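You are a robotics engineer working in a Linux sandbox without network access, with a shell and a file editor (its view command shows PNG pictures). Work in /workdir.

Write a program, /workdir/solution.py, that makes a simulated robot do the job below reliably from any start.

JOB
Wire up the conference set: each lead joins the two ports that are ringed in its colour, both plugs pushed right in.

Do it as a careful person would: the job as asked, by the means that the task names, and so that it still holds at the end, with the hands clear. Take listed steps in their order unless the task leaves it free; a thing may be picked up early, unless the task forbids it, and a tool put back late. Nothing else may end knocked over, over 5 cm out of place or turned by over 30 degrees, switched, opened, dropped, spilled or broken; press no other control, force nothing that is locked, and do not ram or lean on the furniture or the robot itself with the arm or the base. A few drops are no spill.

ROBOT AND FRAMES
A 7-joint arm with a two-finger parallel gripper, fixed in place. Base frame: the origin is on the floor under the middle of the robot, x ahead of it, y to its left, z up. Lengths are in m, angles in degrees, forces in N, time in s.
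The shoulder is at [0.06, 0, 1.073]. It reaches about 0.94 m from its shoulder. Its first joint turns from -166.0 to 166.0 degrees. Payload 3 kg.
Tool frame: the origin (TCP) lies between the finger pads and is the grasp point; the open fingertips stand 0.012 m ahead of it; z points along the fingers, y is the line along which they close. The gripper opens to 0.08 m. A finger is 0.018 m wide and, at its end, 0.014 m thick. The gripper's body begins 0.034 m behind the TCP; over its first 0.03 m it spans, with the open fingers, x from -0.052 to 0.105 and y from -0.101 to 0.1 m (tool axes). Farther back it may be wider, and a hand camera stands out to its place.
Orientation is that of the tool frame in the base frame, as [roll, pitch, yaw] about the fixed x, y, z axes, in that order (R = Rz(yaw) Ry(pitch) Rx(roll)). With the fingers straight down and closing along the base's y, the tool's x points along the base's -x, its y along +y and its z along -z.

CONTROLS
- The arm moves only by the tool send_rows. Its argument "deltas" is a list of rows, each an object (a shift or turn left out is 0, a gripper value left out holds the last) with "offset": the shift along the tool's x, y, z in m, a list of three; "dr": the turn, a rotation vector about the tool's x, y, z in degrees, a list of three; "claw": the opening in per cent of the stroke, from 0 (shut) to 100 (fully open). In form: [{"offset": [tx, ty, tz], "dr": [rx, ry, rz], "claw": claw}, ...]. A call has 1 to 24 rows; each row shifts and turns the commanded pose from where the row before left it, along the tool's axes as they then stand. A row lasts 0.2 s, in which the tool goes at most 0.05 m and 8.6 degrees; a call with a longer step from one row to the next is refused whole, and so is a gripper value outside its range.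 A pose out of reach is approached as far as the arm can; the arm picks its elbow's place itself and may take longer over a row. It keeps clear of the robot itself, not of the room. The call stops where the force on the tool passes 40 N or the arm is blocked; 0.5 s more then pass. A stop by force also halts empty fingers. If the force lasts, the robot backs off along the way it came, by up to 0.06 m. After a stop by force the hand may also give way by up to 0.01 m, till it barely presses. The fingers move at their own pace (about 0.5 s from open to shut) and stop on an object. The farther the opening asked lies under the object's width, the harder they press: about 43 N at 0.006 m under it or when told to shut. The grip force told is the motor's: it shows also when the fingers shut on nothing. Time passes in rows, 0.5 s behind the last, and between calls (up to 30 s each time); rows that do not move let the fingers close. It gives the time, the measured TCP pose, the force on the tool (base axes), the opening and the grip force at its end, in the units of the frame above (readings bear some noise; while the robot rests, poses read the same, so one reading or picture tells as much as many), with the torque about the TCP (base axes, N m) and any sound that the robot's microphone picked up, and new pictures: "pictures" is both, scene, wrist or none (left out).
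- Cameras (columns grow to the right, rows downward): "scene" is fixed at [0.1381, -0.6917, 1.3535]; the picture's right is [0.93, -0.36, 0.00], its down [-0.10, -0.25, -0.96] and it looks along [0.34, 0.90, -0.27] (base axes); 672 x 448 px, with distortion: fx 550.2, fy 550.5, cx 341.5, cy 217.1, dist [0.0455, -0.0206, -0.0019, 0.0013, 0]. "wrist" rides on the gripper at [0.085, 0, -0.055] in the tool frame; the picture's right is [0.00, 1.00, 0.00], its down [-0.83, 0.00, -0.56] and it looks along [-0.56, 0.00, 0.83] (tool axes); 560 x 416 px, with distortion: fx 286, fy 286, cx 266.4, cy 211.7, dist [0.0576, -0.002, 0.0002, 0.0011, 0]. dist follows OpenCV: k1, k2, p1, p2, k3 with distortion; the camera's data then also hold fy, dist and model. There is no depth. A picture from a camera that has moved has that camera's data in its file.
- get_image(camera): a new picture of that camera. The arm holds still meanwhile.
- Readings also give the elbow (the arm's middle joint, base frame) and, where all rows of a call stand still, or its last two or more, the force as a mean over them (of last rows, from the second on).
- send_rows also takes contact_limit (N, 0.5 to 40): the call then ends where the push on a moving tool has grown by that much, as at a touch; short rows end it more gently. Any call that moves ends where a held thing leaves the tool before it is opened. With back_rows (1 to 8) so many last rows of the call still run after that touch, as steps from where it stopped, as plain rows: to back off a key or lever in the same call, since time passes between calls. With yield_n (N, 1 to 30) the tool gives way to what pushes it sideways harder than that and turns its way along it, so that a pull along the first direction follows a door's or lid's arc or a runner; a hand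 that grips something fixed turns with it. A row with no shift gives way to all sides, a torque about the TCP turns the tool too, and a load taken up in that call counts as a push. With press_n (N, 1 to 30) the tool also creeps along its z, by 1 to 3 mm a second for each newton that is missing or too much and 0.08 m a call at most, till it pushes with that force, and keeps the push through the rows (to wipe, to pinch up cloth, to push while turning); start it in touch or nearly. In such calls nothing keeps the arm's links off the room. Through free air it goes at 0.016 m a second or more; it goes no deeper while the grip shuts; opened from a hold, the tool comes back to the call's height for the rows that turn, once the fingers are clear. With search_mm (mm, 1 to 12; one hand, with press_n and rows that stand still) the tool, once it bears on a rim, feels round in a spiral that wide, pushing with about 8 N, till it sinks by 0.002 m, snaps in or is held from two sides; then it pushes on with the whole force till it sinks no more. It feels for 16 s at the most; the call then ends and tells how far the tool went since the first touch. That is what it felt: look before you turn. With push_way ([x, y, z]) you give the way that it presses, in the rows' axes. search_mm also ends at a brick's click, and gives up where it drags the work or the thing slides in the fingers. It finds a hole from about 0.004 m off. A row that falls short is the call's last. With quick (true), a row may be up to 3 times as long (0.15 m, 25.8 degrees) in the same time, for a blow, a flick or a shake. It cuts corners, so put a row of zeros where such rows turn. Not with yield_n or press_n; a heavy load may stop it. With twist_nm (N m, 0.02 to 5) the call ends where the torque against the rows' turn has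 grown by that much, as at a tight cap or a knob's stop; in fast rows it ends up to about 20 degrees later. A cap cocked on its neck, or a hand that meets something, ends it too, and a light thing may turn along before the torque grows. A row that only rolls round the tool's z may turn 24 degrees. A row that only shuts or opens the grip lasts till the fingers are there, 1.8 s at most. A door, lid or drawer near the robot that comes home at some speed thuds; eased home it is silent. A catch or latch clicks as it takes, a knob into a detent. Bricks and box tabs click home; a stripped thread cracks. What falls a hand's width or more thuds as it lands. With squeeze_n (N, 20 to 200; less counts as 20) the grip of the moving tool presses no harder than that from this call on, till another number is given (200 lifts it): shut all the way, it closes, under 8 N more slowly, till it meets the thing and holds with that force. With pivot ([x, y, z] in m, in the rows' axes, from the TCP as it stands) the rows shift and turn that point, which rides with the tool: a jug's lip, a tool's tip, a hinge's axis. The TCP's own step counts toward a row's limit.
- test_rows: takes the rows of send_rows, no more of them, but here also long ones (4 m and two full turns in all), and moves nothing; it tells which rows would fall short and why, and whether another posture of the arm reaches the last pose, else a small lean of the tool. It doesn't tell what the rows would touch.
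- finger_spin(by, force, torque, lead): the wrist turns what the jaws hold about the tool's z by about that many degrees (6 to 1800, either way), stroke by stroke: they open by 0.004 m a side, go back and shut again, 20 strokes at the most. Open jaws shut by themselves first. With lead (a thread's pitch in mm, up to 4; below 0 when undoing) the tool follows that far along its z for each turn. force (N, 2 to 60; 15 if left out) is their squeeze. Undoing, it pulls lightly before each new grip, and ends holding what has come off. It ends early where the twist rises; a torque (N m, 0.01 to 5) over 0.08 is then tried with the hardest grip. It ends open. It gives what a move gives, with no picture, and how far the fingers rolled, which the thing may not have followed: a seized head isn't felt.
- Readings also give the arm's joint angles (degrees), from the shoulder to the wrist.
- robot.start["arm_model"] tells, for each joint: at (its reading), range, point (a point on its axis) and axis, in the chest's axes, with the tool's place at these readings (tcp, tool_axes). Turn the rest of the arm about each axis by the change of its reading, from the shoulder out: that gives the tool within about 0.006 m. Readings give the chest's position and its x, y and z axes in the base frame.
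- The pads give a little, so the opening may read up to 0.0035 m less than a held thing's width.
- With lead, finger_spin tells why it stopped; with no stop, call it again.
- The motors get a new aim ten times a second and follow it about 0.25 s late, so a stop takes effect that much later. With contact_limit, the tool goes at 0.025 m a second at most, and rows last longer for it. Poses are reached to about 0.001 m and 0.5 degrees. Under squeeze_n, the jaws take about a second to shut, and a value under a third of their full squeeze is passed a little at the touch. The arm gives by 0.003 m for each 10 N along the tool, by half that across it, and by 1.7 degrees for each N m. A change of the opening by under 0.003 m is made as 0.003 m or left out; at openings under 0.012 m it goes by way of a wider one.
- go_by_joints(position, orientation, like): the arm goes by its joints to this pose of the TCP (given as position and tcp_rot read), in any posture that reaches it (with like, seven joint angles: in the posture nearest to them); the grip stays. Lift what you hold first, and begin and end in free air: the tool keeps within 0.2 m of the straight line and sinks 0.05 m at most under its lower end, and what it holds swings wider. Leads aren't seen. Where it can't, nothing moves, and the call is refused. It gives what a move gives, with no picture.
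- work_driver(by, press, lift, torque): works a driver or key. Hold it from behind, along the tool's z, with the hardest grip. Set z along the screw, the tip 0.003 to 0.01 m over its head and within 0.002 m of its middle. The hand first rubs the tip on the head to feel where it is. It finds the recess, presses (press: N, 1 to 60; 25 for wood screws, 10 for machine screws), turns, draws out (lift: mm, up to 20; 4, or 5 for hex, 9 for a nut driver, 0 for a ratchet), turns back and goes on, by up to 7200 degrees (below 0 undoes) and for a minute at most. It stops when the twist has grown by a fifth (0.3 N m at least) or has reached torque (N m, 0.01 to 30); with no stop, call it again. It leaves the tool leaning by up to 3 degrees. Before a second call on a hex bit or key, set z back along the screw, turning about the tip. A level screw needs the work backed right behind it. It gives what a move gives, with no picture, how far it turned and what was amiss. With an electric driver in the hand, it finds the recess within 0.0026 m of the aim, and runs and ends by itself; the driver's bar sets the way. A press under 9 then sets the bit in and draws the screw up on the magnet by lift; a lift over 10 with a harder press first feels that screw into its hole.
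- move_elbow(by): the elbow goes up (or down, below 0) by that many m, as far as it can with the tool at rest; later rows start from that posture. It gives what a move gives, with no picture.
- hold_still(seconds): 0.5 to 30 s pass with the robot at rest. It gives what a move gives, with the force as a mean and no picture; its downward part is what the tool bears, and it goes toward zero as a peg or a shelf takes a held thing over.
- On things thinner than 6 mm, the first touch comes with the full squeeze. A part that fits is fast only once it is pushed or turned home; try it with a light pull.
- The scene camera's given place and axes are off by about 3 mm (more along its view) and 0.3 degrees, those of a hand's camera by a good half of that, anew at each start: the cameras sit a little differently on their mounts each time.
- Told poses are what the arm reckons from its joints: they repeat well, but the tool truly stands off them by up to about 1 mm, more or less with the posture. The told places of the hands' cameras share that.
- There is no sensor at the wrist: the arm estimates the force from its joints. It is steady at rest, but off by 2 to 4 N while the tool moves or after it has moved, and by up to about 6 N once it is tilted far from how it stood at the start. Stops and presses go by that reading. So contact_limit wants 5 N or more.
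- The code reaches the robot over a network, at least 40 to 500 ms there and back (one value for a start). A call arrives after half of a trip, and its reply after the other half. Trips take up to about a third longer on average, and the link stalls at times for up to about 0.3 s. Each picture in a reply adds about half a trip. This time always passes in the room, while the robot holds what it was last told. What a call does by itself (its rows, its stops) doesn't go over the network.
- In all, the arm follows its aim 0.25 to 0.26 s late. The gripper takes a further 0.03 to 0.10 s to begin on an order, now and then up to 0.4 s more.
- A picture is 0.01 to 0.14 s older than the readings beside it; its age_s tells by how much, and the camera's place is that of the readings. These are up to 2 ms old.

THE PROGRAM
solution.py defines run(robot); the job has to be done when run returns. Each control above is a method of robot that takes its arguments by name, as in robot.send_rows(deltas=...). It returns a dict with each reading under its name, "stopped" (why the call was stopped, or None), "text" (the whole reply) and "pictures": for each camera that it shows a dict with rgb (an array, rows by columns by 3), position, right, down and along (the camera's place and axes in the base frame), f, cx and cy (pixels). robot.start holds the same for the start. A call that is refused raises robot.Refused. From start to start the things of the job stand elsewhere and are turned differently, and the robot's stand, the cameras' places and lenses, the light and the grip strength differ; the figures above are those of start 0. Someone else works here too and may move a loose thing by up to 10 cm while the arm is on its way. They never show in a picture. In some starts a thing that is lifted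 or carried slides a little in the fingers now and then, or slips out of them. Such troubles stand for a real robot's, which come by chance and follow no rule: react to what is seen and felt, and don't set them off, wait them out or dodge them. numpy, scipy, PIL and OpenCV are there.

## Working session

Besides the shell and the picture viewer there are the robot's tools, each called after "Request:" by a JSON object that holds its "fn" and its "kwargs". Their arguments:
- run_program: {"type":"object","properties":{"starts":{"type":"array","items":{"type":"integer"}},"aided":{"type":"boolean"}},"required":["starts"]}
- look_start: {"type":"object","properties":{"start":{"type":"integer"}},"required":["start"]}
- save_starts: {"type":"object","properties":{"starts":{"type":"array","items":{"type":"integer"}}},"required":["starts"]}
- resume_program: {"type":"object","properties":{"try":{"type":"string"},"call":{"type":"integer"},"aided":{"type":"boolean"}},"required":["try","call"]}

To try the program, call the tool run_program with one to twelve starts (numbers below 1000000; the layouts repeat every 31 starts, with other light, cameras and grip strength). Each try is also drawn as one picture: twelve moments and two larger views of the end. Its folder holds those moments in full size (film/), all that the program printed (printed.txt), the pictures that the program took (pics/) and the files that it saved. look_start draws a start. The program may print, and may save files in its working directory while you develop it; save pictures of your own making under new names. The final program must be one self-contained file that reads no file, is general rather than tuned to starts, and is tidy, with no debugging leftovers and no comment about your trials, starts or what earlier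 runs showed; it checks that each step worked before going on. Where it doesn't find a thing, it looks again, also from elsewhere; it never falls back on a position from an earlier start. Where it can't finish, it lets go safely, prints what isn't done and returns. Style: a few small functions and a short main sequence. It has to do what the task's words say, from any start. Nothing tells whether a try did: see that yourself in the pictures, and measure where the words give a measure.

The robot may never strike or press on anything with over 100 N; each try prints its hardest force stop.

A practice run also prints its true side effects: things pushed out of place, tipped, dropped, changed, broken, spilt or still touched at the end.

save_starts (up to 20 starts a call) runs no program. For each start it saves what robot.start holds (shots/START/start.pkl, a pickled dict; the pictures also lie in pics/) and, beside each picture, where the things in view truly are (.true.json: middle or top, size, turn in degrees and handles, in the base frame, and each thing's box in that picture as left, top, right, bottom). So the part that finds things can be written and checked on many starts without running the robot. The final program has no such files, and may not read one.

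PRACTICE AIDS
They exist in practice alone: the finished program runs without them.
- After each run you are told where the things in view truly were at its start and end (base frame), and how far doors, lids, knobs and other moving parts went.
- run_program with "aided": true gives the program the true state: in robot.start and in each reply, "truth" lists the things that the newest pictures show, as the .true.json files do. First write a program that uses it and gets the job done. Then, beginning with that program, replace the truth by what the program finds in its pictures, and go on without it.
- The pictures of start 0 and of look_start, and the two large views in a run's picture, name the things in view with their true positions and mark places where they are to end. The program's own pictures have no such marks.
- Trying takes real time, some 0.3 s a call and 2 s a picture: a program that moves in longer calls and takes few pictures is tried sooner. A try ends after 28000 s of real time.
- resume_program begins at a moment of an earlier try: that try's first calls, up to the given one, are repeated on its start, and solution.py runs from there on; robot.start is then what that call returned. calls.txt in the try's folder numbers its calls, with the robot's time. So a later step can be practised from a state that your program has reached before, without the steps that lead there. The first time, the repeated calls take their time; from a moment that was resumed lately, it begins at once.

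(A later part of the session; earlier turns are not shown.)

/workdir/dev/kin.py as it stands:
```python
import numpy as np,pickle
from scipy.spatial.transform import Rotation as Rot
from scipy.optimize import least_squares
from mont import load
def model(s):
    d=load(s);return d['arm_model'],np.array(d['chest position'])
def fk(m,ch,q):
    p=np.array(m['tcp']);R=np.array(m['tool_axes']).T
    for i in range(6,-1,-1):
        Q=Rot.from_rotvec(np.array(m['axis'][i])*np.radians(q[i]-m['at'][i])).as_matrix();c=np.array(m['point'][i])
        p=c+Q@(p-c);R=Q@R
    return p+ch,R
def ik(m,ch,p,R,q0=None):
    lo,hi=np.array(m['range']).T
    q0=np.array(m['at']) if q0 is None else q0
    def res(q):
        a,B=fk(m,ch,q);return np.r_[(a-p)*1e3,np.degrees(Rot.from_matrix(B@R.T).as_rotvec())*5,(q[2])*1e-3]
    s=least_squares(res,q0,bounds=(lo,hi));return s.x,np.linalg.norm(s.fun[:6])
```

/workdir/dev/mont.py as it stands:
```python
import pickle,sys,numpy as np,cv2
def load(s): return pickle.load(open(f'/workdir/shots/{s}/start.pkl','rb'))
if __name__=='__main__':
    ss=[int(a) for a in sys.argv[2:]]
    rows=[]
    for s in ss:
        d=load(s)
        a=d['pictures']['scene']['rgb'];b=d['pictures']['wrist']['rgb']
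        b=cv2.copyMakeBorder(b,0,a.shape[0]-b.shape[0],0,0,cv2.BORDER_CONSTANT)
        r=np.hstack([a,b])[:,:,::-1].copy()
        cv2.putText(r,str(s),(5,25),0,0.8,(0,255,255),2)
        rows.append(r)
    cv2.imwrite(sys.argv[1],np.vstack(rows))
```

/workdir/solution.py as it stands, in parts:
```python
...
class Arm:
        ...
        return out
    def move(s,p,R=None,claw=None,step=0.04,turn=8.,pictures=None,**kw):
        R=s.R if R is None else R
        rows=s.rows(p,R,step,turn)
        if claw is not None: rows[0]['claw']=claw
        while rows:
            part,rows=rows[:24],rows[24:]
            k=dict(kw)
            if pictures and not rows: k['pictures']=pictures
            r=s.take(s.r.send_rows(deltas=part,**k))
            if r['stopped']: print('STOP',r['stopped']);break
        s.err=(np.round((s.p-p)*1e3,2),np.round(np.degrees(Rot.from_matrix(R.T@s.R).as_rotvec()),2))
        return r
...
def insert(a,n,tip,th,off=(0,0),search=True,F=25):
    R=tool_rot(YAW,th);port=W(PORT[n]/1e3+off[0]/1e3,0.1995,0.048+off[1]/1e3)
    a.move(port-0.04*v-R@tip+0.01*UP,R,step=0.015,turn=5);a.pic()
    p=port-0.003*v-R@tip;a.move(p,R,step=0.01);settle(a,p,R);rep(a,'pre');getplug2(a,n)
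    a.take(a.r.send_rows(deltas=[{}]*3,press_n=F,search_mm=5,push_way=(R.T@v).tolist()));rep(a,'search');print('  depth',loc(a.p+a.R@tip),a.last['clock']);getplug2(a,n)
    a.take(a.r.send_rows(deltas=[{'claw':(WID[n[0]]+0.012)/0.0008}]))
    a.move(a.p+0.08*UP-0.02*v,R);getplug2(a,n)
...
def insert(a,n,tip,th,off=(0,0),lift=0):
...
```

```bash
cd /workdir/dev; cat > r1.py <<'E'
from kin import *
import pickle
F=pickle.load(open('frames.pkl','rb'))
v=np.array([.7506,.6608,0]);u=np.array([v[1],-v[0],0]);Q=np.c_[u,v,[0,0,1]]
R0=np.array([[0,-1,0],[-1,0,0],[0,0,-1.]]).T
m,ch=model(0)
def att(yaw,tilt,roll=0): return Q@Rot.from_euler('xyz',[tilt,roll,yaw],degrees=True).as_matrix()@R0
for s,o in ((0,(.472,.1)),(4,(.578,-.006)),(5,(.578,.064)),(9,(.542,.17)),(23,(.507,.206)),(2,(.507,-.006)),(8,(.472,.029))):
    o=np.r_[o,0.926]
    for nm,U,V,Z,yaw,ts in(('pow',.3455,.18,.058,0,(10,20,27)),('rout',.2255,.18,.058,0,(10,)),('spk',-.4245,.17,.058,0,(27,)),('bR',.37,.05,.018,-90,(10,22)),('yR',.38,.085,.018,-90,(10,)),('yRhook',.36,.15,.018,0,(20,)),('gL',-.6,.05,.018,90,(27,)),('rR',-.22,.08,.018,-100,(10,)),('V1',0,0.0,.134,0,(12,))):
        for t in ts:
            q,e=ik(m,ch,o+Q@[U,V,Z],att(yaw,t),np.array([np.degrees(np.arctan2(*(o+Q@[U,V,Z])[1::-1])),30,0,90,0,60,0]))
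            print(s,nm,t,'err %.1f'%e,q.round().astype(int),end=' | ')
    print()
E
python3 r1.py
```

```text
0 pow 10 err 0.0 [ -4  43   0  69   8  61 -49] | 0 pow 20 err 0.0 [ -5  39   0  78  19  50 -57] | 0 pow 27 err 0.0 [ -6  37   0  83  28  44 -65] | 0 rout 10 err 0.0 [  3  27   0  96   8  49 -43] | 0 spk 27 err 0.0 [ 63   6   0 133 -32  18  50] | 0 bR 10 err 0.0 [-11  32   0  95  -9  46  43] | 0 bR 22 err 0.0 [-10  29   0 103 -25  34  57] | 0 yR 10 err 0.0 [-9 37  0 86 -8 50 45] | 0 yRhook 20 err 0.0 [ -8  40   0  82  21  46 -62] | 0 gL 27 err 0.0 [ 83  11   0 129  45  29 -86] | 0 rR 10 err 0.0 [140  44 -93 140  44  55  74] | 0 V1 12 err 0.0 [ 12 -26   0 150   8  46 -35] | 
4 pow 10 err 58.2 [-13  69   9  27   0  72 -52] | 4 pow 20 err 41.4 [-17  70  17  27   0  67 -54] | 4 pow 27 err 30.6 [-20  71  24  27   0  64 -56] | 4 rout 10 err 0.0 [ -6  52   0  54   8  68 -49] | 4 spk 27 err 0.0 [ 48   2   0 141 -16  11  22] | 4 bR 10 err 3.5 [-15  71  -5  27   0  74  33] | 4 bR 22 err 0.0 [-16  55   0  59 -16  49  42] | 4 yR 10 err 26.1 [-13  71  -6  27   0  71  34] | 4 yRhook 20 err 34.5 [-19  73  18  27   0  66 -57] | 4 gL 27 err 0.0 [  68    1    0  141   46   34 -101] | 4 rR 10 err 0.0 [ 28   0   0 140 -15  41  99] | 4 V1 12 err 0.0 [ -3  -8   0 132  11  48 -51] | 
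5 pow 10 err 49.4 [ -9  69   8  27   0  73 -47] | 5 pow 20 err 30.9 [-12  70  16  27   0  67 -50] | 5 pow 27 err 18.9 [-15  71  22  27   0  64 -52] | 5 rout 10 err 0.0 [  0  51   0  56   7  66 -44] | 5 spk 27 err 0.0 [ 53  10   0 130 -20  15  29] | 5 bR 10 err 0.0 [-12  59   0  48  -7  66  39] | 5 bR 22 err 0.0 [-11  50   0  67 -18  47  49] | 5 yR 10 err 14.0 [-8 71 -6 27  0 73 39] | 5 yRhook 20 err 21.6 [-15  73  17  27   0  66 -52] | 5 gL 27 err 0.0 [ 71  10   0 129  44  35 -96] | 5 rR 10 err 0.0 [ 35   5   0 132 -14  44 105] | 5 V1 12 err 0.0 [  5  -8   0 132  10  46 -42] | 
9 pow 10 err 15.5 [ -1  68   7  27   0  76 -40] | 9 pow 20 err 0.0 [ -1  60   0  43  15  63 -47] | 9 pow 27 err 0.0 [ -1  54   0  56  23  52 -53] | 9 rout 10 err 0.0 [  8  42   0  71   6  58 -37] | 9 spk 27 err 0.0 [ 61  20   0 113 -24  23  40] | 9 bR 10 err 0.0 [-4 43  0 75 -9 55 49] | 9 bR 22 err 0.0 [ -3  40   0  84 -23  43  60] | 9 yR 10 err 0.0 [-3 52  0 60 -8 61 49] | 9 yRhook 20 err 0.0 [ -2  56   0  55  17  55 -52] | 9 gL 27 err 0.0 [ 77  23   0 111  39  36 -85] | 9 rR 10 err 0.0 [ 64  12 -18 123  -8  48 110] | 9 V1 12 err 0.0 [ 18 -11   0 136   7  44 -27] | 
23 pow 10 err 0.0 [  3  54   0  50   7  68 -40] | 23 pow 20 err 0.0 [  3  47   0  66  16  53 -47] | 23 pow 27 err 0.0 [  2  44   0  73  24  44 -54] | 23 rout 10 err 0.0 [ 11  36   0  82   6  54 -34] | 23 spk 27 err 0.0 [ 66  23   0 109 -25  26  45] | 23 bR 10 err 0.0 [-2 36  0 87 -9 50 53] | 23 bR 22 err 0.0 [ -1  33   0  95 -26  40  66] | 23 yR 10 err 0.0 [ 0 43  0 76 -9 55 53] | 23 yRhook 20 err 0.0 [  0  46   0  73  18  47 -51] | 23 gL 27 err 0.0 [ 80  27   0 105  37  36 -79] | 23 rR 10 err 0.0 [ 68  13 -16 122  -8  49 115] | 23 V1 12 err 0.0 [ 24 -14   0 139   5  43 -21] | 
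2 pow 10 err 2.1 [-15  67   9  27   0  80 -53] | 2 pow 20 err 0.0 [-13  54   0  52  18  63 -62] | 2 pow 27 err 0.0 [-14  50   0  60  27  56 -68] | 2 rout 10 err 0.0 [ -6  34   0  85   9  55 -52] | 2 spk 27 err 0.0 [ 53  -5   0 148 -27  12  37] | 2 bR 10 err 0.0 [-18  43   0  75  -6  53  34] | 2 bR 22 err 0.0 [-18  39   0  87 -19  37  44] | 2 yR 10 err 0.0 [-16  50   0  64  -6  58  35] | 2 yRhook 20 err 0.0 [-16  54   0  58  20  59 -66] | 2 gL 27 err 0.0 [ 77  -2   0 146  49  29 -96] | 2 rR 10 err 0.0 [ 33 -10   0 151 -16  40 103] | 2 V1 12 err 0.0 [ -3 -21   0 145  11  48 -52] | 
8 pow 10 err 0.0 [-10  46   0  64   9  64 -55] | 8 pow 20 err 0.0 [-11  42   0  74  20  54 -63] | 8 pow 27 err 0.0 [-12  40   0  78  29  49 -70] | 8 rout 10 err 0.0 [ -3  27   0  96   9  50 -50] | 8 spk 27 err 0.0 [ 59  -3   0 145 -33  14  48] | 8 bR 10 err 0.0 [-16  35   0  90  -7  47  37] | 8 bR 22 err 0.0 [-16  31   0  99 -22  33  49] | 8 yR 10 err 0.0 [-14  40   0  81  -7  51  38] | 8 yRhook 20 err 0.0 [-13  43   0  77  21  50 -67] | 8 gL 27 err 0.0 [ 83   2   0 142  49  27 -91] | 8 rR 10 err 0.0 [ 40 -11   0 152 -15  42 110] | 8 V1 12 err 0.0 [  2 -28   0 151  10  48 -46] | 
```

```bash
cd /workdir/dev; cat > r2.py <<'E'
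from kin import *
v=np.array([.7506,.6608,0]);u=np.array([v[1],-v[0],0]);Q=np.c_[u,v,[0,0,1]]
R0=np.array([[0,-1,0],[-1,0,0],[0,0,-1.]]).T
m,ch=model(0)
def att(yaw,tilt,roll=0): return Q@Rot.from_euler('xyz',[tilt,roll,yaw],degrees=True).as_matrix()@R0
for s,o in ((4,(.578,-.006)),(5,(.578,.064)),(9,(.542,.17))):
    o=np.r_[o,0.926]
    for t in (10,20,27,45):
        print(s,'tilt',t,end=': ')
        for r in (0,-10,-20,-30):
            P=o+Q@[.3455,.185,.058]
            q,e=ik(m,ch,P,att(0,t,r),np.array([-10,30,0,90,0,60,0]))
            print('r%d e%.0f j4 %d j6 %d'%(r,e,q[3],q[5]),end=' | ')
        print()
E
python3 r2.py
```

```text
4 tilt 10: r0 e61 j4 26 j6 71 | r-10 e39 j4 26 j6 65 | r-20 e19 j4 26 j6 59 | r-30 e1 j4 26 j6 52 | 
4 tilt 20: r0 e44 j4 26 j6 67 | r-10 e24 j4 26 j6 60 | r-20 e4 j4 26 j6 53 | r-30 e0 j4 49 j6 34 | 
4 tilt 27: r0 e33 j4 26 j6 63 | r-10 e14 j4 26 j6 57 | r-20 e0 j4 39 j6 44 | r-30 e0 j4 54 j6 27 | 
4 tilt 45: r0 e10 j4 26 j6 55 | r-10 e0 j4 38 j6 47 | r-20 e0 j4 51 j6 34 | r-30 e0 j4 57 j6 24 | 
5 tilt 10: r0 e52 j4 26 j6 72 | r-10 e32 j4 26 j6 66 | r-20 e13 j4 26 j6 60 | r-30 e0 j4 39 j6 48 | 
5 tilt 20: r0 e34 j4 26 j6 67 | r-10 e14 j4 26 j6 61 | r-20 e0 j4 38 j6 48 | r-30 e0 j4 54 j6 32 | 
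5 tilt 27: r0 e22 j4 26 j6 63 | r-10 e3 j4 26 j6 57 | r-20 e0 j4 50 j6 38 | r-30 e0 j4 60 j6 24 | 
5 tilt 45: r0 e0 j4 37 j6 53 | r-10 e0 j4 51 j6 39 | r-20 e0 j4 58 j6 28 | r-30 e0 j4 62 j6 18 | 
9 tilt 10: r0 e19 j4 26 j6 75 | r-10 e0 j4 26 j6 70 | r-20 e0 j4 53 j6 52 | r-30 e0 j4 63 j6 42 | 
9 tilt 20: r0 e0 j4 37 j6 65 | r-10 e0 j4 56 j6 48 | r-20 e0 j4 66 j6 36 | r-30 e0 j4 72 j6 27 | 
9 tilt 27: r0 e0 j4 53 j6 53 | r-10 e0 j4 64 j6 39 | r-20 e0 j4 72 j6 27 | r-30 e0 j4 77 j6 17 | 
9 tilt 45: r0 e0 j4 68 j6 37 | r-10 e0 j4 72 j6 27 | r-20 e0 j4 76 j6 17 | r-30 e0 j4 76 j6 8 | 
```

```bash
mkdir -p /workdir/dev/p; cd /workdir/dev/p; cat > a_core.py <<'E'
"""Wires up the conference set: each lead joins the two ports ringed in its colour.

All work is done in the row's frame: x runs to the right along the devices, y points at them
(their faces are the plane y = 0) and z is the height over the cupboard's top.
Angles are (tilt, roll, yaw) in degrees; at zero the fingers point down and the hand faces the row.
"""
import itertools
from dataclasses import dataclass

import cv2
import numpy as np
from scipy import ndimage
from scipy.optimize import least_squares
from scipy.spatial.transform import Rotation


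@dataclass(frozen=True)
class Kind:
    """What the plugs of one lead are like."""
    hue: float
    hue_span: float
    width: float
    tip: float
    round_tip: bool


KINDS = {
    'red': Kind(2, 16, 0.013, 0.014, True),
    'yellow': Kind(50, 11, 0.019, 0.013, False),
    'green': Kind(130, 30, 0.013, 0.014, True),
    'blue': Kind(221, 16, 0.019, 0.009, False),
    'purple': Kind(272, 24, 0.013, 0.010, True),
}
LABELS = {colour: number for number, colour in enumerate(KINDS, 1)}
PLUG_LENGTH, PLUG_HEIGHT, BOOT_LENGTH, CABLE_RADIUS = 0.030, 0.013, 0.010, 0.0018
RING_RADII, PORT_HEIGHT = (0.0166, 0.0116), 0.048

RIGHT, AHEAD, UP = np.eye(3)
FACING = np.array([[0., -1., 0.], [-1., 0., 0.], [0., 0., -1.]])
STROKE, FINGER_WIDTH, FINGER_THICKNESS = 0.08, 0.018, 0.014
FINGER_HEEL = np.array([0.009, 0., 0.012])
CAMERA_PLACE = np.array([0.085, 0., -0.055])
FREE_ROWS = 300
HAND_BOXES = np.array([
    [[-0.022, -0.101, -0.064], [0.022, 0.101, -0.034]],
    [[-0.032, -0.101, -0.100], [0.032, 0.101, -0.055]],
    [[-0.052, -0.015, -0.084], [0.000, 0.015, -0.044]],
    [[0.066, -0.022, -0.090], [0.093, 0.022, -0.050]],
    [[0.066, -0.022, -0.090], [0.105, 0.022, -0.065]],
])
HAND_CORNERS = np.array([corner for box in HAND_BOXES for corner in itertools.product(*box.T)])
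WRIST_BACK, WRIST_ASIDE, EASY_STRETCH = 0.207, 0.088, 0.703


def turned(angles):
    return Rotation.from_euler('xyz', angles, degrees=True).as_matrix()


def attitude(angles):
    return turned(angles) @ FACING


def angles_of(axes):
    return Rotation.from_matrix(axes).as_euler('xyz', degrees=True)


def norm(vectors):
    return np.linalg.norm(vectors, axis=-1)


# ---------------------------------------------------------------- pictures

def colour_labels(rgb):
    """Gives each pixel the label of the lead colour that it shows, or 0."""
    sample = rgb[::4, ::4].reshape(-1, 3).astype(np.float32) + 1
    top = sample.max(1)
    grey = (top < 245) & (sample.min(1) > 0.65 * top)
    white = np.ones(3)
    if grey.any():
        sample = sample[grey & (top >= np.percentile(top[grey], 70))]
        white = np.median(sample / sample.mean(1, keepdims=True), 0)
    image = cv2.GaussianBlur((rgb / white).astype(np.float32), (0, 0), 0.6)
    hue, saturation, value = cv2.split(cv2.cvtColor(image, cv2.COLOR_RGB2HSV))
    chroma = saturation * value
    purity = chroma / (value + 10)
    labels = np.zeros(hue.shape, np.uint8)
    around = np.ones((5, 5), np.uint8)
    for colour, kind in KINDS.items():
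        own = (np.abs((hue - kind.hue + 180) % 360 - 180) < kind.hue_span) & (chroma > 5)
        purest, strongest = cv2.dilate(purity * own, around), cv2.dilate(chroma * own, around)
        floor = 0.3 if kind.hue < 90 else 0.22
        labels[own & (purest > floor) & ((chroma > 0.5 * strongest) | (purity > 0.85 * purest))] = LABELS[colour]
    return labels


class View:
    """One picture with its colour labels and its camera's place."""

    def __init__(self, picture):
        self.picture = picture
        self.labels = colour_labels(picture['rgb'])
        self.lens = np.array([[picture['f'], 0, picture['cx']],
                              [0, picture.get('fy', picture['f']), picture['cy']], [0, 0, 1]])
        self.distortion = np.array(picture.get('dist', np.zeros(5)), float)
        self.told_origin = self.origin = np.array(picture['position'], float)
        self.told_axes = self.axes = np.array([picture[key] for key in ('right', 'down', 'along')], float)

    def place(self, origin, axes, mount):
        """Expresses the camera in the given frame, with its mount's shift and turn put right."""
        self.origin = (self.told_origin + mount[:3] @ self.told_axes - origin) @ axes
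        self.axes = Rotation.from_rotvec(mount[3:]).as_matrix().T @ self.told_axes @ axes
        return self

    def depth(self, points):
        return (points - self.origin) @ self.axes[2]

    def project(self, points):
        seen = (points - self.origin) @ self.axes.T
        x, y = (np.clip(seen[..., i] / np.maximum(seen[..., 2], 1e-3), -2, 2) for i in (0, 1))
        k1, k2, p1, p2, k3 = self.distortion
        r2 = x * x + y * y
        scale = 1 + r2 * (k1 + r2 * (k2 + r2 * k3))
        bent = np.stack([x * scale + 2 * p1 * x * y + p2 * (r2 + 2 * x * x),
                         y * scale + 2 * p2 * x * y + p1 * (r2 + 2 * y * y)], -1)
        return bent * self.lens.diagonal()[:2] + self.lens[:2, 2]

    def rays(self, pixels):
        """Unit rays through the pixels, in the camera's axes."""
        flat = cv2.undistortPoints(np.reshape(pixels, (-1, 1, 2)).astype(float), self.lens, self.distortion)[:, 0]
        rays = np.c_[flat, np.ones(len(flat))]
        return rays / norm(rays)[:, None]

    def on_plane(self, rays, axis, level):
        ways = rays @ self.axes
        return self.origin + ways * ((level - self.origin[axis]) / ways[:, axis])[:, None]

    def thickness(self):
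        """For each pixel, the angle to the nearest edge of its patch of colour."""
        total = np.zeros(self.labels.shape, np.float32)
        for label in LABELS.values():
            total += cv2.distanceTransform((self.labels == label).astype(np.uint8), cv2.DIST_L2, cv2.DIST_MASK_PRECISE)
        return cv2.GaussianBlur(total, (0, 0), 0.7) / np.float32(self.lens[0, 0])


# ---------------------------------------------------------------- the arm

class Hand:
    """The arm, its gripper and its camera, worked in the row's frame."""

    def __init__(self, robot):
        self.robot = robot
        self.reply = robot.start
        self.origin, self.axes = np.zeros(3), turned([0, 0, -90])
        self.mount = np.zeros(6)
        self.sounds = ''

    @property
    def position(self):
        return (np.array(self.reply['position']) - self.origin) @ self.axes

    @property
    def rotation(self):
        return self.axes.T @ turned(self.reply['tcp_rot'])

    @property
    def angles(self):
        return angles_of(self.rotation @ FACING)

    @property
    def shoulder(self):
        start = self.robot.start
        return (np.add(start['chest position'], start['arm_model']['point'][1]) - self.origin) @ self.axes

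    def reaches(self, position, angles):
        """Whether the arm gets to the pose without being fully stretched."""
        along = attitude(angles)[:, 2]
        span = position - WRIST_BACK * along - self.shoulder
        return np.hypot(norm(np.cross(span, along)) - WRIST_ASIDE, span @ along) < EASY_STRETCH

    def rows(self, path, step):
        rows, position, rotation = [], self.position, self.rotation
        for goal, angles in path:
            turn = Rotation.from_matrix(rotation.T @ attitude(angles)).as_rotvec(degrees=True)
            count = int(np.ceil(max(norm(goal - position) / step, norm(turn) / 8, 0.5)))
            for i in range(count):
                axes = rotation @ Rotation.from_rotvec(turn * i / count, degrees=True).as_matrix()
                rows.append({'offset': ((goal - position) @ axes / count).tolist(), 'dr': (turn / count).tolist()})
            position, rotation = goal, attitude(angles)
        return rows

    def send(self, rows, **options):
        """Runs the rows and tells whether all of them ran."""
        for first in range(0, len(rows), 24):
            self.reply = self.robot.send_rows(deltas=rows[first:first + 24], **options)
            self.sounds += str(self.reply.get('heard') or '')
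            if self.reply['stopped']:
                return False
        return True

    def follow(self, path, step=0.04, opening=None, **options):
        rows = self.rows(path, step)
        if opening is not None:
            rows[0]['claw'] = 100 * opening / STROKE
        return self.send(rows, **options)

    def shift(self, by, step=0.02, **options):
        return self.follow([(self.position + by, self.angles)], step, **options)

    def grip(self, opening):
        self.send([{'claw': 100 * opening / STROKE}])

    def settle(self, position, angles):
        """Takes out what a move has left of its error."""
        for _ in range(3):
            if norm(self.position - position) < 0.0004 and np.abs(self.angles - angles).max() < 0.3:
                break
            self.follow([(position, angles)], 0.01)

    def route(self, position, angles, height):
        """A path that rises to the height, keeps the whole hand off the row and ends at the pose."""
        first, last = np.r_[self.position, self.angles], np.r_[position, angles]
        first[2], last[2] = max(first[2], height), max(last[2], height)
        count = int(max(1, np.ceil(np.abs(last - first)[3:].max() / 16)))
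        path = []
        for pose in np.linspace(first, last, count + 1):
            if pose[2] < 0.22:
                pose[1] = min(pose[1], -0.015 - (HAND_CORNERS @ attitude(pose[3:])[1]).max())
            path.append((pose[:3], pose[3:]))
        return path + [(np.asarray(position), angles)]

    def travel(self, position, angles, height=0.11, step=0.045, opening=None):
        return self.follow(self.route(position, angles, height), step, opening)

    def look(self):
        picture = self.robot.get_image(camera='wrist')['pictures']['wrist']
        return View(picture).place(self.origin, self.axes, self.mount)

    def look_from(self, camera, tilt, yaw=0, opening=None):
        """Looks from a camera place; where that is too far, from nearer by and leaning towards it."""
        inward = np.sign(self.shoulder[0] - camera[0])
        for aside in np.arange(0, 0.2, 0.01):
            angles = [tilt, inward * np.degrees(np.arctan2(aside, 0.2)), yaw]
            position = camera + inward * aside * RIGHT - attitude(angles) @ CAMERA_PLACE
            if self.reaches(position, angles):
                break
        self.travel(position, angles, opening=opening)
        return self.look()

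    def glance(self, x):
        """A slanting look at the leads and the faces around x."""
        return self.look_from(np.array([x, -0.29, 0.17]), 12)


E
cat > b_ports.py <<'E'
# ---------------------------------------------------------------- the ports

@dataclass
class Sighting:
    """A ring in one picture: the rays through its two rims and a rough place from its size."""
    colour: str
    view: View
    rims: list
    centre: np.ndarray
    distance: float


@dataclass(eq=False)
class Port:
    colour: str
    centre: np.ndarray
    on_hub: bool = False
    angles: tuple = (10, 0, 0)
    hold: float = 0.018
    filled: bool = False

    def __str__(self):
        return f"the {self.colour} port of {'the hub' if self.on_hub else 'its device'}"


def sight_rings(view):
    found = []
    for colour, label in LABELS.items():
        contours, tree = cv2.findContours((view.labels == label).astype(np.uint8), cv2.RETR_CCOMP, cv2.CHAIN_APPROX_NONE)
        for index, inner in enumerate(contours):
            if tree[0, index, 3] < 0 or len(inner) < 16:
                continue
            outer = contours[tree[0, index, 3]]
            (middle, size, _), area = cv2.fitEllipse(outer), cv2.contourArea(outer)
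            if (1.3 * cv2.contourArea(inner) < area < 4 * cv2.contourArea(inner)
                    and abs(np.pi / 4 * size[0] * size[1] / area - 1) < 0.04
                    and norm(np.subtract(middle, cv2.fitEllipse(inner)[0])) < 0.08 * size[1]):
                rims = [view.rays(rim[np.linspace(0, len(rim) - 1, 32).astype(int)]) for rim in (outer, inner)]
                distance = sum(RING_RADII) / sum(norm(rim[:, None] - rim).max() / 2 for rim in rims)
                centre = view.told_origin + distance * view.rays(middle)[0] @ view.told_axes
                found.append(Sighting(colour, view, rims, centre, distance))
    return found


def rough_row(hand, sightings):
    """Lays the row's frame along the line that most rings lie on; tells whether there is one."""
    centres = np.array([s.centre for s in sightings]).reshape(-1, 3)
    ranges = np.array([s.distance for s in sightings])
    best = np.zeros(len(centres), bool)
    for a, b in itertools.combinations(centres, 2):
        if norm(b - a) > 0.12 and abs(b[2] - a[2]) < 0.04:
            on_line = norm(np.cross(centres - a, (b - a) / norm(b - a))) < 0.01 + 0.06 * ranges
            best = on_line if on_line.sum() > best.sum() else best
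    if best.sum() < 3:
        return False
    middle = np.average(centres[best], 0, ranges[best] ** -2)
    normal = np.linalg.svd((centres[best] - middle)[:, :2] / ranges[best, None])[2][1]
    normal *= np.sign(normal @ middle[:2])
    hand.origin = middle - PORT_HEIGHT * UP
    hand.axes = turned([0, 0, np.degrees(np.arctan2(-normal[0], normal[1]))])
    return True


def find_row(hand):
    """Finds the row in the first pictures, or else by looking round from further back."""
    sightings = [s for picture in hand.robot.start['pictures'].values() for s in sight_rings(View(picture))]
    back = hand.position - 0.1 * hand.position * [1, 1, 0] / norm(hand.position[:2])
    for yaw in (0, 40, 80, -40, -80):
        if rough_row(hand, sightings):
            return True
        hand.follow([(back, [10, 0, yaw])])
        sightings += sight_rings(hand.look())
    return rough_row(hand, sightings)


def group_rings(hand, sightings):
    """Sorts the sightings by ring, and keeps the two rings of each colour that were seen most."""
    groups = []
    for colour in KINDS:
        own = []
        for s in sorted((s for s in sightings if s.colour == colour), key=lambda s: s.distance):
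            if norm(((s.centre - hand.origin) @ hand.axes - PORT_HEIGHT * UP)[1:]) < 0.03 + 0.1 * s.distance:
                same = [group for group in own if norm(group[0].centre - s.centre) < 0.07]
                same[0].append(s) if same else own.append([s])
        groups += sorted(own, key=len)[-2:]
    return groups


def adjust_row(hand, groups):
    """Fits the row's frame, the rings and the camera's mount to all rims seen; gives the ports."""
    entries = [(number, s) for number, group in enumerate(groups) for s in group]
    ring = np.array([number for number, _ in entries])
    origins = (np.array([s.view.told_origin for _, s in entries]) - hand.origin) @ hand.axes
    axes = np.array([s.view.told_axes for _, s in entries]) @ hand.axes
    rims = np.array([s.rims for _, s in entries])

    def misfit(x):
        mount, (yaw, offset, blur), centres = x[:6], x[6:9], x[9:].reshape(-1, 3)
        frame = turned([0, 0, yaw])
        eyes = ((origins + mount[:3] @ axes) @ frame - offset * AHEAD - centres[ring])[:, None, None]
        ways = rims @ (Rotation.from_rotvec(mount[3:]).as_matrix().T @ axes @ frame)[:, None]
        reach = -eyes[..., 1] / ways[..., 1]
        radii = norm(eyes + ways * reach[..., None])
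        rim_error = (radii - np.array(RING_RADII)[:, None]) / reach - np.array([[blur], [-blur]])
        return np.r_[rim_error.ravel() / 0.008, mount[:3] / 0.002, mount[3:] / 0.003, centres[:, 1] / 0.0005]

    guess = (np.array([group[0].centre for group in groups]) - hand.origin) @ hand.axes * [1, 0, 1]
    x = least_squares(misfit, np.r_[hand.mount, 0, 0, 0, guess.ravel()], loss='soft_l1', x_scale='jac').x
    centres = x[9:].reshape(-1, 3)
    lift = (np.median(centres[:, 2]) - PORT_HEIGHT) * UP
    hand.mount, hand.axes = x[:6], hand.axes @ turned([0, 0, x[6]])
    hand.origin = hand.origin + hand.axes @ (x[7] * AHEAD + lift)
    return [Port(group[0].colour, centre - lift) for group, centre in zip(groups, centres)]


def sweep_rings(hand):
    """Looks along the row both ways, and again from nearer by, till all rings are seen."""
    sightings = []
    for back, height, stride in ((0.29, 0.17, 0.2), (0.23, 0.15, 0.12)):
        for way in (1, -1):
            for x in way * np.arange(stride / 2, 1, stride):
                sightings += sight_rings(hand.look_from(np.array([x, -back, height]), 12))
                groups = group_rings(hand, sightings)
                ends = [way * (group[0].centre - hand.origin) @ hand.axes[:, 0] for group in groups]
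                if way * x > max(ends, default=0.3) - stride / 2:
                    break
        if len(groups) == 2 * len(KINDS):
            break
    return sightings


def choose_approach(hand, port, ports):
    """Leans the hand back as far as the device's height and the arm's reach ask for."""
    beside = [other for other in ports if other is not port and norm(other.centre - port.centre) < 0.07]
    port.on_hub = bool(beside)
    least, port.hold = (10, 0.018) if port.on_hub else TALL_DEVICES.get(port.colour, (10, 0.018))
    inward = np.sign(hand.shoulder[0] - port.centre[0])
    options = [(tilt, 0, 0) for tilt in (10, 16, 22, 27) if tilt >= least]
    if KINDS[port.colour].round_tip:
        options += [(27, inward * roll, 0) for roll in (8, 16, 22, 28)]
    seated = port.centre + [0, -0.015, 0.01]
    port.angles = next((angles for angles in options if hand.reaches(seated, angles)), options[-1])


def measure_ports(hand):
    """Finds all ports, then measures each from close by with the hand as it will plug it."""
    sightings = sweep_rings(hand)
    if len(group_rings(hand, sightings)) < 3:
        return []
    ports = adjust_row(hand, group_rings(hand, sightings))
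    close_views = {}
    for port in sorted(ports, key=lambda port: port.centre[0]):
        choose_approach(hand, port, ports)
        hand.travel(port.centre + turned([0, port.angles[1], 0]) @ [0, -0.05, 0.027], port.angles, 0.07, opening=STROKE)
        close_views[port] = hand.look()
        sightings += sight_rings(close_views[port])
    hub = np.median([port.centre[0] for port in ports])
    for yaw in (-45, 45):
        sightings += sight_rings(hand.look_from(hub * RIGHT + turned([0, 0, yaw]) @ [0, -0.27, 0.17], 12, yaw))
    groups = group_rings(hand, sightings)
    measured = adjust_row(hand, groups)
    for port, group in zip(measured, groups):
        choose_approach(hand, port, measured)
        close = [s for s in group for old, view in close_views.items()
                 if s.view is view and old.colour == port.colour and abs(old.centre[0] - port.centre[0]) < 0.03]
        if close:
            view = close[0].view.place(hand.origin, hand.axes, hand.mount)
            rims = [view.on_plane(rim, 1, port.centre[1])[:, ::2] for rim in close[0].rims]
            port.centre[::2] = least_squares(
                lambda centre: np.concatenate([norm(rim - centre) - radius for rim, radius in zip(rims, RING_RADII)]),
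                port.centre[::2]).x
    return measured


E
python3 - <<'E'
s=open('a_core.py').read()
s=s.replace("RING_RADII, PORT_HEIGHT = (0.0166, 0.0116), 0.048\n","RING_RADII, PORT_HEIGHT = (0.0166, 0.0116), 0.048\nTALL_DEVICES = {'green': (27, 0.025), 'blue': (22, 0.024)}\n")
open('a_core.py','w').write(s)
E
cat > t_survey.py <<'E'
def run(robot):
    import pickle,time
    hand=Hand(robot)
    print('row',find_row(hand),hand.origin.round(4),angles_of(hand.axes).round(2))
    ports=measure_ports(hand)
    print('frame',hand.origin.round(4),angles_of(hand.axes).round(2),'mount',(hand.mount[:3]*1e3).round(2),np.degrees(hand.mount[3:]).round(2),'t',hand.reply['clock'])
    ports.sort(key=lambda p:p.centre[0])
    for p in ports: print(p,((p.centre-ports[6].centre*RIGHT)*1e3).round(1),p.angles)
    hand.grip(0)
    V=[]
    for x in(-0.12,0.3):
        x+=ports[6].centre[0]
        V.append([hand.glance(x)]+[hand.look_from(np.array([x+d,-0.16,0.19]),-8) for d in(-.06,.06)])
    tr=robot.get_image(camera='scene').get('truth')
    pickle.dump(dict(origin=hand.origin,axes=hand.axes,mount=hand.mount,V=[[v.picture for v in w] for w in V],truth=tr),open('s.pkl','wb'))
    hand.travel(np.array([ports[1].centre[0],-0.14,0.12]),[10,0,0])
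    for yaw in(-90,-130):
        r=robot.test_rows(deltas=hand.rows([(np.array([ports[1].centre[0],-0.14,0.03]),[10,0,yaw])],0.05))
        print(r)
E
cat a_core.py b_ports.py t_survey.py > ../../solution.py; python3 -c "import sys;sys.path.insert(0,'/workdir');import solution"
```

```text
(no output)
```

Request:
{"fn": "run_program", "kwargs": {"starts": [4,10,24], "aided": true}}

```text
start 4: the program ran to its end; ended at 68 s after 51 calls; force stops 0; side effects: none; picture: runs/009_start4/film.png
truly, at the start (base frame, m): green lead middle [0.342, 0.334, 0.928]; green plug middle [0.2, 0.509, 0.932], turned 39.0 degrees; green plug middle [0.483, 0.159, 0.932], turned -141.0 degrees; blue lead middle [0.702, -0.081, 0.929]; blue plug middle [0.568, 0.071, 0.932], turned 41.0 degrees; blue plug middle [0.836, -0.233, 0.932], turned -139.0 degrees; red lead middle [0.372, 0.398, 0.929]; red plug middle [0.255, 0.547, 0.932], turned 38.0 degrees; red plug middle [0.49, 0.248, 0.932], turned -142.0 degrees; yellow lead middle [0.733, -0.035, 0.928]; yellow plug middle [0.579, 0.141, 0.932], turned 41.0 degrees; yellow plug middle [0.887, -0.212, 0.932], turned -139.0 degrees; purple lead middle [0.697, 0.076, 0.928]; purple plug middle [0.54, 0.287, 0.932], turned 37.0 degrees; purple plug middle [0.854, -0.135, 0.932], turned -143.0 degrees; white cupboard right key middle [0.577, -0.007, 0.856], turned to 0.0 degrees (shut 0.0, open 90.0)
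truly, at the end (base frame, m): green lead middle [0.342, 0.334, 0.928]; green plug middle [0.2, 0.509, 0.932], turned 39.0 degrees; green plug middle [0.483, 0.159, 0.932], turned -141.0 degrees; blue lead middle [0.702, -0.081, 0.929]; blue plug middle [0.568, 0.071, 0.932], turned 41.0 degrees; blue plug middle [0.836, -0.233, 0.932], turned -139.0 degrees; red lead middle [0.372, 0.398, 0.929]; red plug middle [0.255, 0.547, 0.932], turned 38.0 degrees; red plug middle [0.49, 0.248, 0.932], turned -142.0 degrees; yellow lead middle [0.733, -0.035, 0.928]; yellow plug middle [0.579, 0.141, 0.932], turned 41.0 degrees; yellow plug middle [0.887, -0.212, 0.932], turned -139.0 degrees; purple lead middle [0.697, 0.076, 0.928]; purple plug middle [0.54, 0.287, 0.932], turned 37.0 degrees; purple plug middle [0.854, -0.135, 0.932], turned -143.0 degrees; white cupboard right key middle [0.577, -0.007, 0.856], turned to 0.0 degrees (shut 0.0, open 90.0)
truly, parts that move: white cupboard right key turns from 0 (shut) to 90 (open) degrees: 0 at the start, 0 to 0 on the way, 0 at the end
'turns', 'axis': [0.75, 0.66, 0.0], 'pivot': [0.578, -0.006, 0.85], 'now': 0.0, 'shut_open': [0.0, 90.0]}], 'pictures': {}}
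{'stopped': None, 'text': 'every row is in reach', 'every row is in reach': '', 'truth': [{'name': 'green lead', 'centre': [0.342, 0.334, 0.928], 'corners': [[0.216, 0.489, 0.932], [0.468, 0.178, 0.932], [0.468, 0.178, 0.932], [0.216, 0.489, 0.932]], 'top_z': 0.932}, {'name': 'green plug', 'centre': [0.483, 0.159, 0.932], 'size': [0.013, 0.013, 0.054], 'yaw': -141.0, 'tilt': 90, 'foot_top_z': [0.926, 0.939]}, {'name': 'blue lead', 'centre': [0.702, -0.081, 0.929], 'corners': [[0.583, 0.054, 0.932], [0.821, -0.216, 0.932], [0.821, -0.216, 0.932], [0.583, 0.054, 0.932]], 'top_z': 0.932}, {'name': 'blue plug', 'centre': [0.568, 0.071, 0.932], 'size': [0.019, 0.013, 0.049], 'yaw': 41.0, 'tilt': 90, 'foot_top_z': [0.926, 0.939]}, {'name': 'blue plug', 'centre': [0.836, -0.233, 0.932], 'size': [0.019, 0.013, 0.049], 'yaw': -139.0, 'tilt': 90, 'foot_top_z': [0.926, 0.939]}, {'name': 'red lead', 'centre': [0.372, 0.398, 0.929], 'corners': [[0.27, 0.527, 0.932], [0.474, 0.268, 0.932], [0.474, 0.268, 0.932], [0.27, 0.527, 0.932]], 'top_z': 0.932}, {'name': 'red plug', 'centre': [0.49, 0.248, 0.932], 'size': [0.013, 0.013, 0.054], 'yaw': -142.0, 'tilt': 90, 'foot_top_z': [0.926, 0.939]}, {'name': 'yellow lead', 'centre': [0.733, -0.035, 0.928], 'corners': [[0.595, 0.123, 0.932], [0.871, -0.194, 0.932], [0.871, -0.194, 0.932], [0.595, 0.123, 0.932]], 'top_z': 0.932}, {'name': 'yellow plug', 'centre': [0.579, 0.141, 0.932], 'size': [0.019, 0.013, 0.053], 'yaw': 41.0, 'tilt': 90, 'foot_top_z': [0.926, 0.939]}, {'name': 'yellow plug', 'centre': [0.887, -0.212, 0.932], 'size': [0.019, 0.013, 0.053], 'yaw': -139.0, 'tilt': 90, 'foot_top_z': [0.926, 0.939]}, {'name': 'purple lead', 'centre': [0.697, 0.076, 0.928], 'corners': [[0.553, 0.269, 0.932], [0.84, -0.116, 0.932], [0.84, -0.116, 0.932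], [0.553, 0.269, 0.932]], 'top_z': 0.932}, {'name': 'purple plug', 'centre': [0.54, 0.287, 0.932], 'size': [0.013, 0.013, 0.05], 'yaw': 37.0, 'tilt': 90, 'foot_top_z': [0.926, 0.939]}, {'name': 'purple plug', 'centre': [0.854, -0.135, 0.932], 'size': [0.013, 0.013, 0.05], 'yaw': -143.0, 'tilt': 90, 'foot_top_z': [0.926, 0.939]}, {'name': 'white cupboard right key', 'centre': [0.577, -0.007, 0.856], 'handles': [[0.557, -0.024, 0.85]], 'moves': 'turns', 'axis': [0.75, 0.66, 0.0], 'pivot': [0.578, -0.006, 0.85], 'now': 0.0, 'shut_open': [0.0, 90.0]}], 'pictures': {}}

start 10: the program ran to its end; ended at 59 s after 57 calls; force stops 0; side effects: none; picture: runs/009_start10/film.png
truly, at the start (base frame, m): green lead middle [0.244, 0.344, 0.928]; green plug middle [0.1, 0.517, 0.932], turned 40.0 degrees; green plug middle [0.388, 0.171, 0.932], turned -140.0 degrees; blue lead middle [0.598, -0.038, 0.929]; blue plug middle [0.468, 0.117, 0.932], turned 40.0 degrees; blue plug middle [0.728, -0.193, 0.932], turned -140.0 degrees; red lead middle [0.254, 0.417, 0.929]; red plug middle [0.137, 0.567, 0.932], turned 38.0 degrees; red plug middle [0.37, 0.267, 0.932], turned -142.0 degrees; yellow lead middle [0.601, 0.086, 0.928]; yellow plug middle [0.468, 0.276, 0.932], turned 42.0 degrees; yellow plug middle [0.723, -0.111, 0.932], turned -137.0 degrees; purple lead middle [0.515, 0.171, 0.929]; purple plug middle [0.326, 0.353, 0.932], turned 44.0 degrees; purple plug middle [0.713, -0.002, 0.932], turned -133.0 degrees
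truly, at the end (base frame, m): green lead middle [0.244, 0.344, 0.928]; green plug middle [0.1, 0.517, 0.932], turned 40.0 degrees; green plug middle [0.388, 0.171, 0.932], turned -140.0 degrees; blue lead middle [0.598, -0.038, 0.929]; blue plug middle [0.468, 0.117, 0.932], turned 40.0 degrees; blue plug middle [0.728, -0.193, 0.932], turned -140.0 degrees; red lead middle [0.254, 0.417, 0.929]; red plug middle [0.137, 0.567, 0.932], turned 38.0 degrees; red plug middle [0.37, 0.267, 0.932], turned -142.0 degrees; yellow lead middle [0.601, 0.086, 0.928]; yellow plug middle [0.468, 0.276, 0.932], turned 42.0 degrees; yellow plug middle [0.723, -0.111, 0.932], turned -137.0 degrees; purple lead middle [0.515, 0.171, 0.929]; purple plug middle [0.326, 0.353, 0.932], turned 44.0 degrees; purple plug middle [0.713, -0.002, 0.932], turned -133.0 degrees; white cupboard right key middle [0.435, 0.064, 0.856], turned to 0.0 degrees (shut 0.0, open 90.0)
truly, parts that move: white cupboard right key turns from 0 (shut) to 90 (open) degrees: 0 at the start, 0 to 0 on the way, 0 at the end
ers': [[0.116, 0.498, 0.932], [0.372, 0.19, 0.932], [0.372, 0.19, 0.932], [0.116, 0.498, 0.932]], 'top_z': 0.932}, {'name': 'green plug', 'centre': [0.1, 0.517, 0.932], 'size': [0.013, 0.013, 0.054], 'yaw': 40.0, 'tilt': 90, 'foot_top_z': [0.926, 0.939]}, {'name': 'green plug', 'centre': [0.388, 0.171, 0.932], 'size': [0.013, 0.013, 0.054], 'yaw': -140.0, 'tilt': 90, 'foot_top_z': [0.926, 0.939]}, {'name': 'blue lead', 'centre': [0.598, -0.038, 0.929], 'corners': [[0.482, 0.1, 0.932], [0.714, -0.176, 0.932], [0.714, -0.176, 0.932], [0.482, 0.1, 0.932]], 'top_z': 0.932}, {'name': 'blue plug', 'centre': [0.468, 0.117, 0.932], 'size': [0.019, 0.013, 0.049], 'yaw': 40.0, 'tilt': 90, 'foot_top_z':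 [0.926, 0.939]}, {'name': 'blue plug', 'centre': [0.728, -0.193, 0.932], 'size': [0.019, 0.013, 0.049], 'yaw': -140.0, 'tilt': 90, 'foot_top_z': [0.926, 0.939]}, {'name': 'red lead', 'centre': [0.254, 0.417, 0.929], 'corners': [[0.153, 0.548, 0.932], [0.355, 0.287, 0.932], [0.355, 0.287, 0.932], [0.153, 0.548, 0.932]], 'top_z': 0.932}, {'name': 'red plug', 'centre': [0.137, 0.567, 0.932], 'size': [0.013, 0.013, 0.054], 'yaw': 38.0, 'tilt': 90, 'foot_top_z': [0.926, 0.939]}, {'name': 'red plug', 'centre': [0.37, 0.267, 0.932], 'size': [0.013, 0.013, 0.054], 'yaw': -142.0, 'tilt': 90, 'foot_top_z': [0.926, 0.939]}, {'name': 'yellow lead', 'centre': [0.601, 0.086, 0.928], 'corners': [[0.484, 0.258, 0.932], [0.707, -0.092, 0.932], [0.707, -0.092, 0.932], [0.484, 0.258, 0.932]], 'top_z': 0.932}, {'name': 'yellow plug', 'centre': [0.468, 0.276, 0.932], 'size': [0.019, 0.013, 0.053], 'yaw': 42.0, 'tilt': 90, 'foot_top_z': [0.926, 0.939]}, {'name': 'yellow plug', 'centre': [0.723, -0.111, 0.932], 'size': [0.019, 0.013, 0.053], 'yaw': -137.0, 'tilt': 90, 'foot_top_z': [0.926, 0.939]}, {'name': 'purple lead', 'centre': [0.515, 0.171, 0.929], 'corners': [[0.342, 0.337, 0.932], [0.342, 0.337, 0.932], [0.696, 0.013, 0.932], [0.696, 0.013, 0.932]], 'top_z': 0.932}, {'name': 'purple plug', 'centre': [0.326, 0.353, 0.932], 'size': [0.013, 0.013, 0.05], 'yaw': 44.0, 'tilt': 90, 'foot_top_z': [0.926, 0.939]}, {'name': 'purple plug', 'centre': [0.713, -0.002, 0.932], 'size': [0.013, 0.013, 0.05], 'yaw': -133.0, 'tilt': 90, 'foot_top_z': [0.926, 0.939]}, {'name': 'white cupboard right key', 'centre': [0.435, 0.064, 0.856], 'handles': [[0.416, 0.047, 0.85]], 'moves': 'turns', 'axis': [0.75, 0.66, 0.0], 'pivot': [0.436, 0.064, 0.85], 'now': 0.0, 'shut_open': [0.0, 90.0]}], 'pictures': {}}

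start 24: the program ran to its end; ended at 76 s after 55 calls; force stops 0; side effects: none; picture: runs/009_start24/film.png
truly, at the start (base frame, m): green lead middle [0.333, 0.487, 0.928]; green plug middle [0.189, 0.659, 0.932], turned 40.0 degrees; green plug middle [0.478, 0.314, 0.932], turned -140.0 degrees; blue lead middle [0.688, 0.065, 0.929]; blue plug middle [0.554, 0.216, 0.932], turned 42.0 degrees; blue plug middle [0.823, -0.087, 0.932], turned -138.0 degrees; red lead middle [0.347, 0.601, 0.929]; red plug middle [0.254, 0.767, 0.932], turned 29.0 degrees; red plug middle [0.44, 0.436, 0.932], turned -151.0 degrees; yellow lead middle [0.629, 0.223, 0.929]; yellow plug middle [0.548, 0.431, 0.933], turned 8.0 degrees; yellow plug middle [0.791, 0.061, 0.932], turned -128.0 degrees; purple lead middle [0.572, 0.369, 0.928]; purple plug middle [0.401, 0.567, 0.932], turned 41.0 degrees; purple plug middle [0.741, 0.17, 0.932], turned -141.0 degrees
truly, at the end (base frame, m): green lead middle [0.333, 0.487, 0.928]; green plug middle [0.189, 0.659, 0.932], turned 40.0 degrees; green plug middle [0.478, 0.314, 0.932], turned -140.0 degrees; blue lead middle [0.688, 0.065, 0.929]; blue plug middle [0.554, 0.216, 0.932], turned 42.0 degrees; blue plug middle [0.823, -0.087, 0.932], turned -138.0 degrees; red lead middle [0.347, 0.601, 0.929]; red plug middle [0.254, 0.767, 0.932], turned 29.0 degrees; red plug middle [0.44, 0.436, 0.932], turned -151.0 degrees; yellow lead middle [0.629, 0.223, 0.929]; yellow plug middle [0.548, 0.431, 0.933], turned 8.0 degrees; yellow plug middle [0.791, 0.061, 0.932], turned -128.0 degrees; purple lead middle [0.572, 0.369, 0.928]; purple plug middle [0.401, 0.567, 0.932], turned 41.0 degrees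; purple plug middle [0.741, 0.17, 0.932], turned -141.0 degrees; white cupboard right key middle [0.541, 0.17, 0.856], turned to 0.0 degrees (shut 0.0, open 90.0)
truly, parts that move: white cupboard right key turns from 0 (shut) to 90 (open) degrees: 0 at the start, 0 to 0 on the way, 0 at the end
, 'corners': [[0.205, 0.64, 0.932], [0.462, 0.334, 0.932], [0.462, 0.334, 0.932], [0.205, 0.64, 0.932]], 'top_z': 0.932}, {'name': 'green plug', 'centre': [0.189, 0.659, 0.932], 'size': [0.013, 0.013, 0.054], 'yaw': 40.0, 'tilt': 90, 'foot_top_z': [0.926, 0.939]}, {'name': 'green plug', 'centre': [0.478, 0.314, 0.932], 'size': [0.013, 0.013, 0.054], 'yaw': -140.0, 'tilt': 90, 'foot_top_z': [0.926, 0.939]}, {'name': 'blue lead', 'centre': [0.688, 0.065, 0.929], 'corners': [[0.569, 0.199, 0.932], [0.808, -0.07, 0.932], [0.808, -0.07, 0.932], [0.569, 0.199, 0.932]], 'top_z': 0.932}, {'name': 'blue plug', 'centre': [0.554, 0.216, 0.932], 'size': [0.019, 0.013, 0.049], 'yaw': 42.0, 'tilt': 90, 'foot_top_z': [0.926, 0.939]}, {'name': 'blue plug', 'centre': [0.823, -0.087, 0.932], 'size': [0.019, 0.013, 0.049], 'yaw': -138.0, 'tilt': 90, 'foot_top_z': [0.926, 0.939]}, {'name': 'red lead', 'centre': [0.347, 0.601, 0.929], 'corners': [[0.267, 0.745, 0.932], [0.428, 0.457, 0.932], [0.428, 0.457, 0.932], [0.267, 0.745, 0.932]], 'top_z': 0.932}, {'name': 'red plug', 'centre': [0.254, 0.767, 0.932], 'size': [0.013, 0.013, 0.054], 'yaw': 29.0, 'tilt': 90, 'foot_top_z': [0.926, 0.939]}, {'name': 'red plug', 'centre': [0.44, 0.436, 0.932], 'size': [0.013, 0.013, 0.054], 'yaw': -151.0, 'tilt': 90, 'foot_top_z': [0.926, 0.939]}, {'name': 'yellow lead', 'centre': [0.629, 0.223, 0.929], 'corners': [[0.552, 0.407, 0.933], [0.771, 0.076, 0.932], [0.771, 0.076, 0.932], [0.552, 0.407, 0.933]], 'top_z':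 0.933}, {'name': 'yellow plug', 'centre': [0.548, 0.431, 0.933], 'size': [0.019, 0.013, 0.053], 'yaw': 8.0, 'tilt': 89, 'foot_top_z': [0.926, 0.94]}, {'name': 'yellow plug', 'centre': [0.791, 0.061, 0.932], 'size': [0.019, 0.013, 0.053], 'yaw': -128.0, 'tilt': 90, 'foot_top_z': [0.926, 0.939]}, {'name': 'purple lead', 'centre': [0.572, 0.369, 0.928], 'corners': [[0.416, 0.55, 0.932], [0.727, 0.187, 0.932], [0.727, 0.187, 0.932], [0.416, 0.55, 0.932]], 'top_z': 0.932}, {'name': 'purple plug', 'centre': [0.401, 0.567, 0.932], 'size': [0.013, 0.013, 0.05], 'yaw': 41.0, 'tilt': 90, 'foot_top_z': [0.926, 0.939]}, {'name': 'purple plug', 'centre': [0.741, 0.17, 0.932], 'size': [0.013, 0.013, 0.05], 'yaw': -141.0, 'tilt': 90, 'foot_top_z': [0.926, 0.939]}, {'name': 'white cupboard right key', 'centre': [0.541, 0.17, 0.856], 'handles': [[0.522, 0.153, 0.85]], 'moves': 'turns', 'axis': [0.75, 0.66, 0.0], 'pivot': [0.542, 0.171, 0.85], 'now': 0.0, 'shut_open': [0.0, 90.0]}], 'pictures': {}}
```

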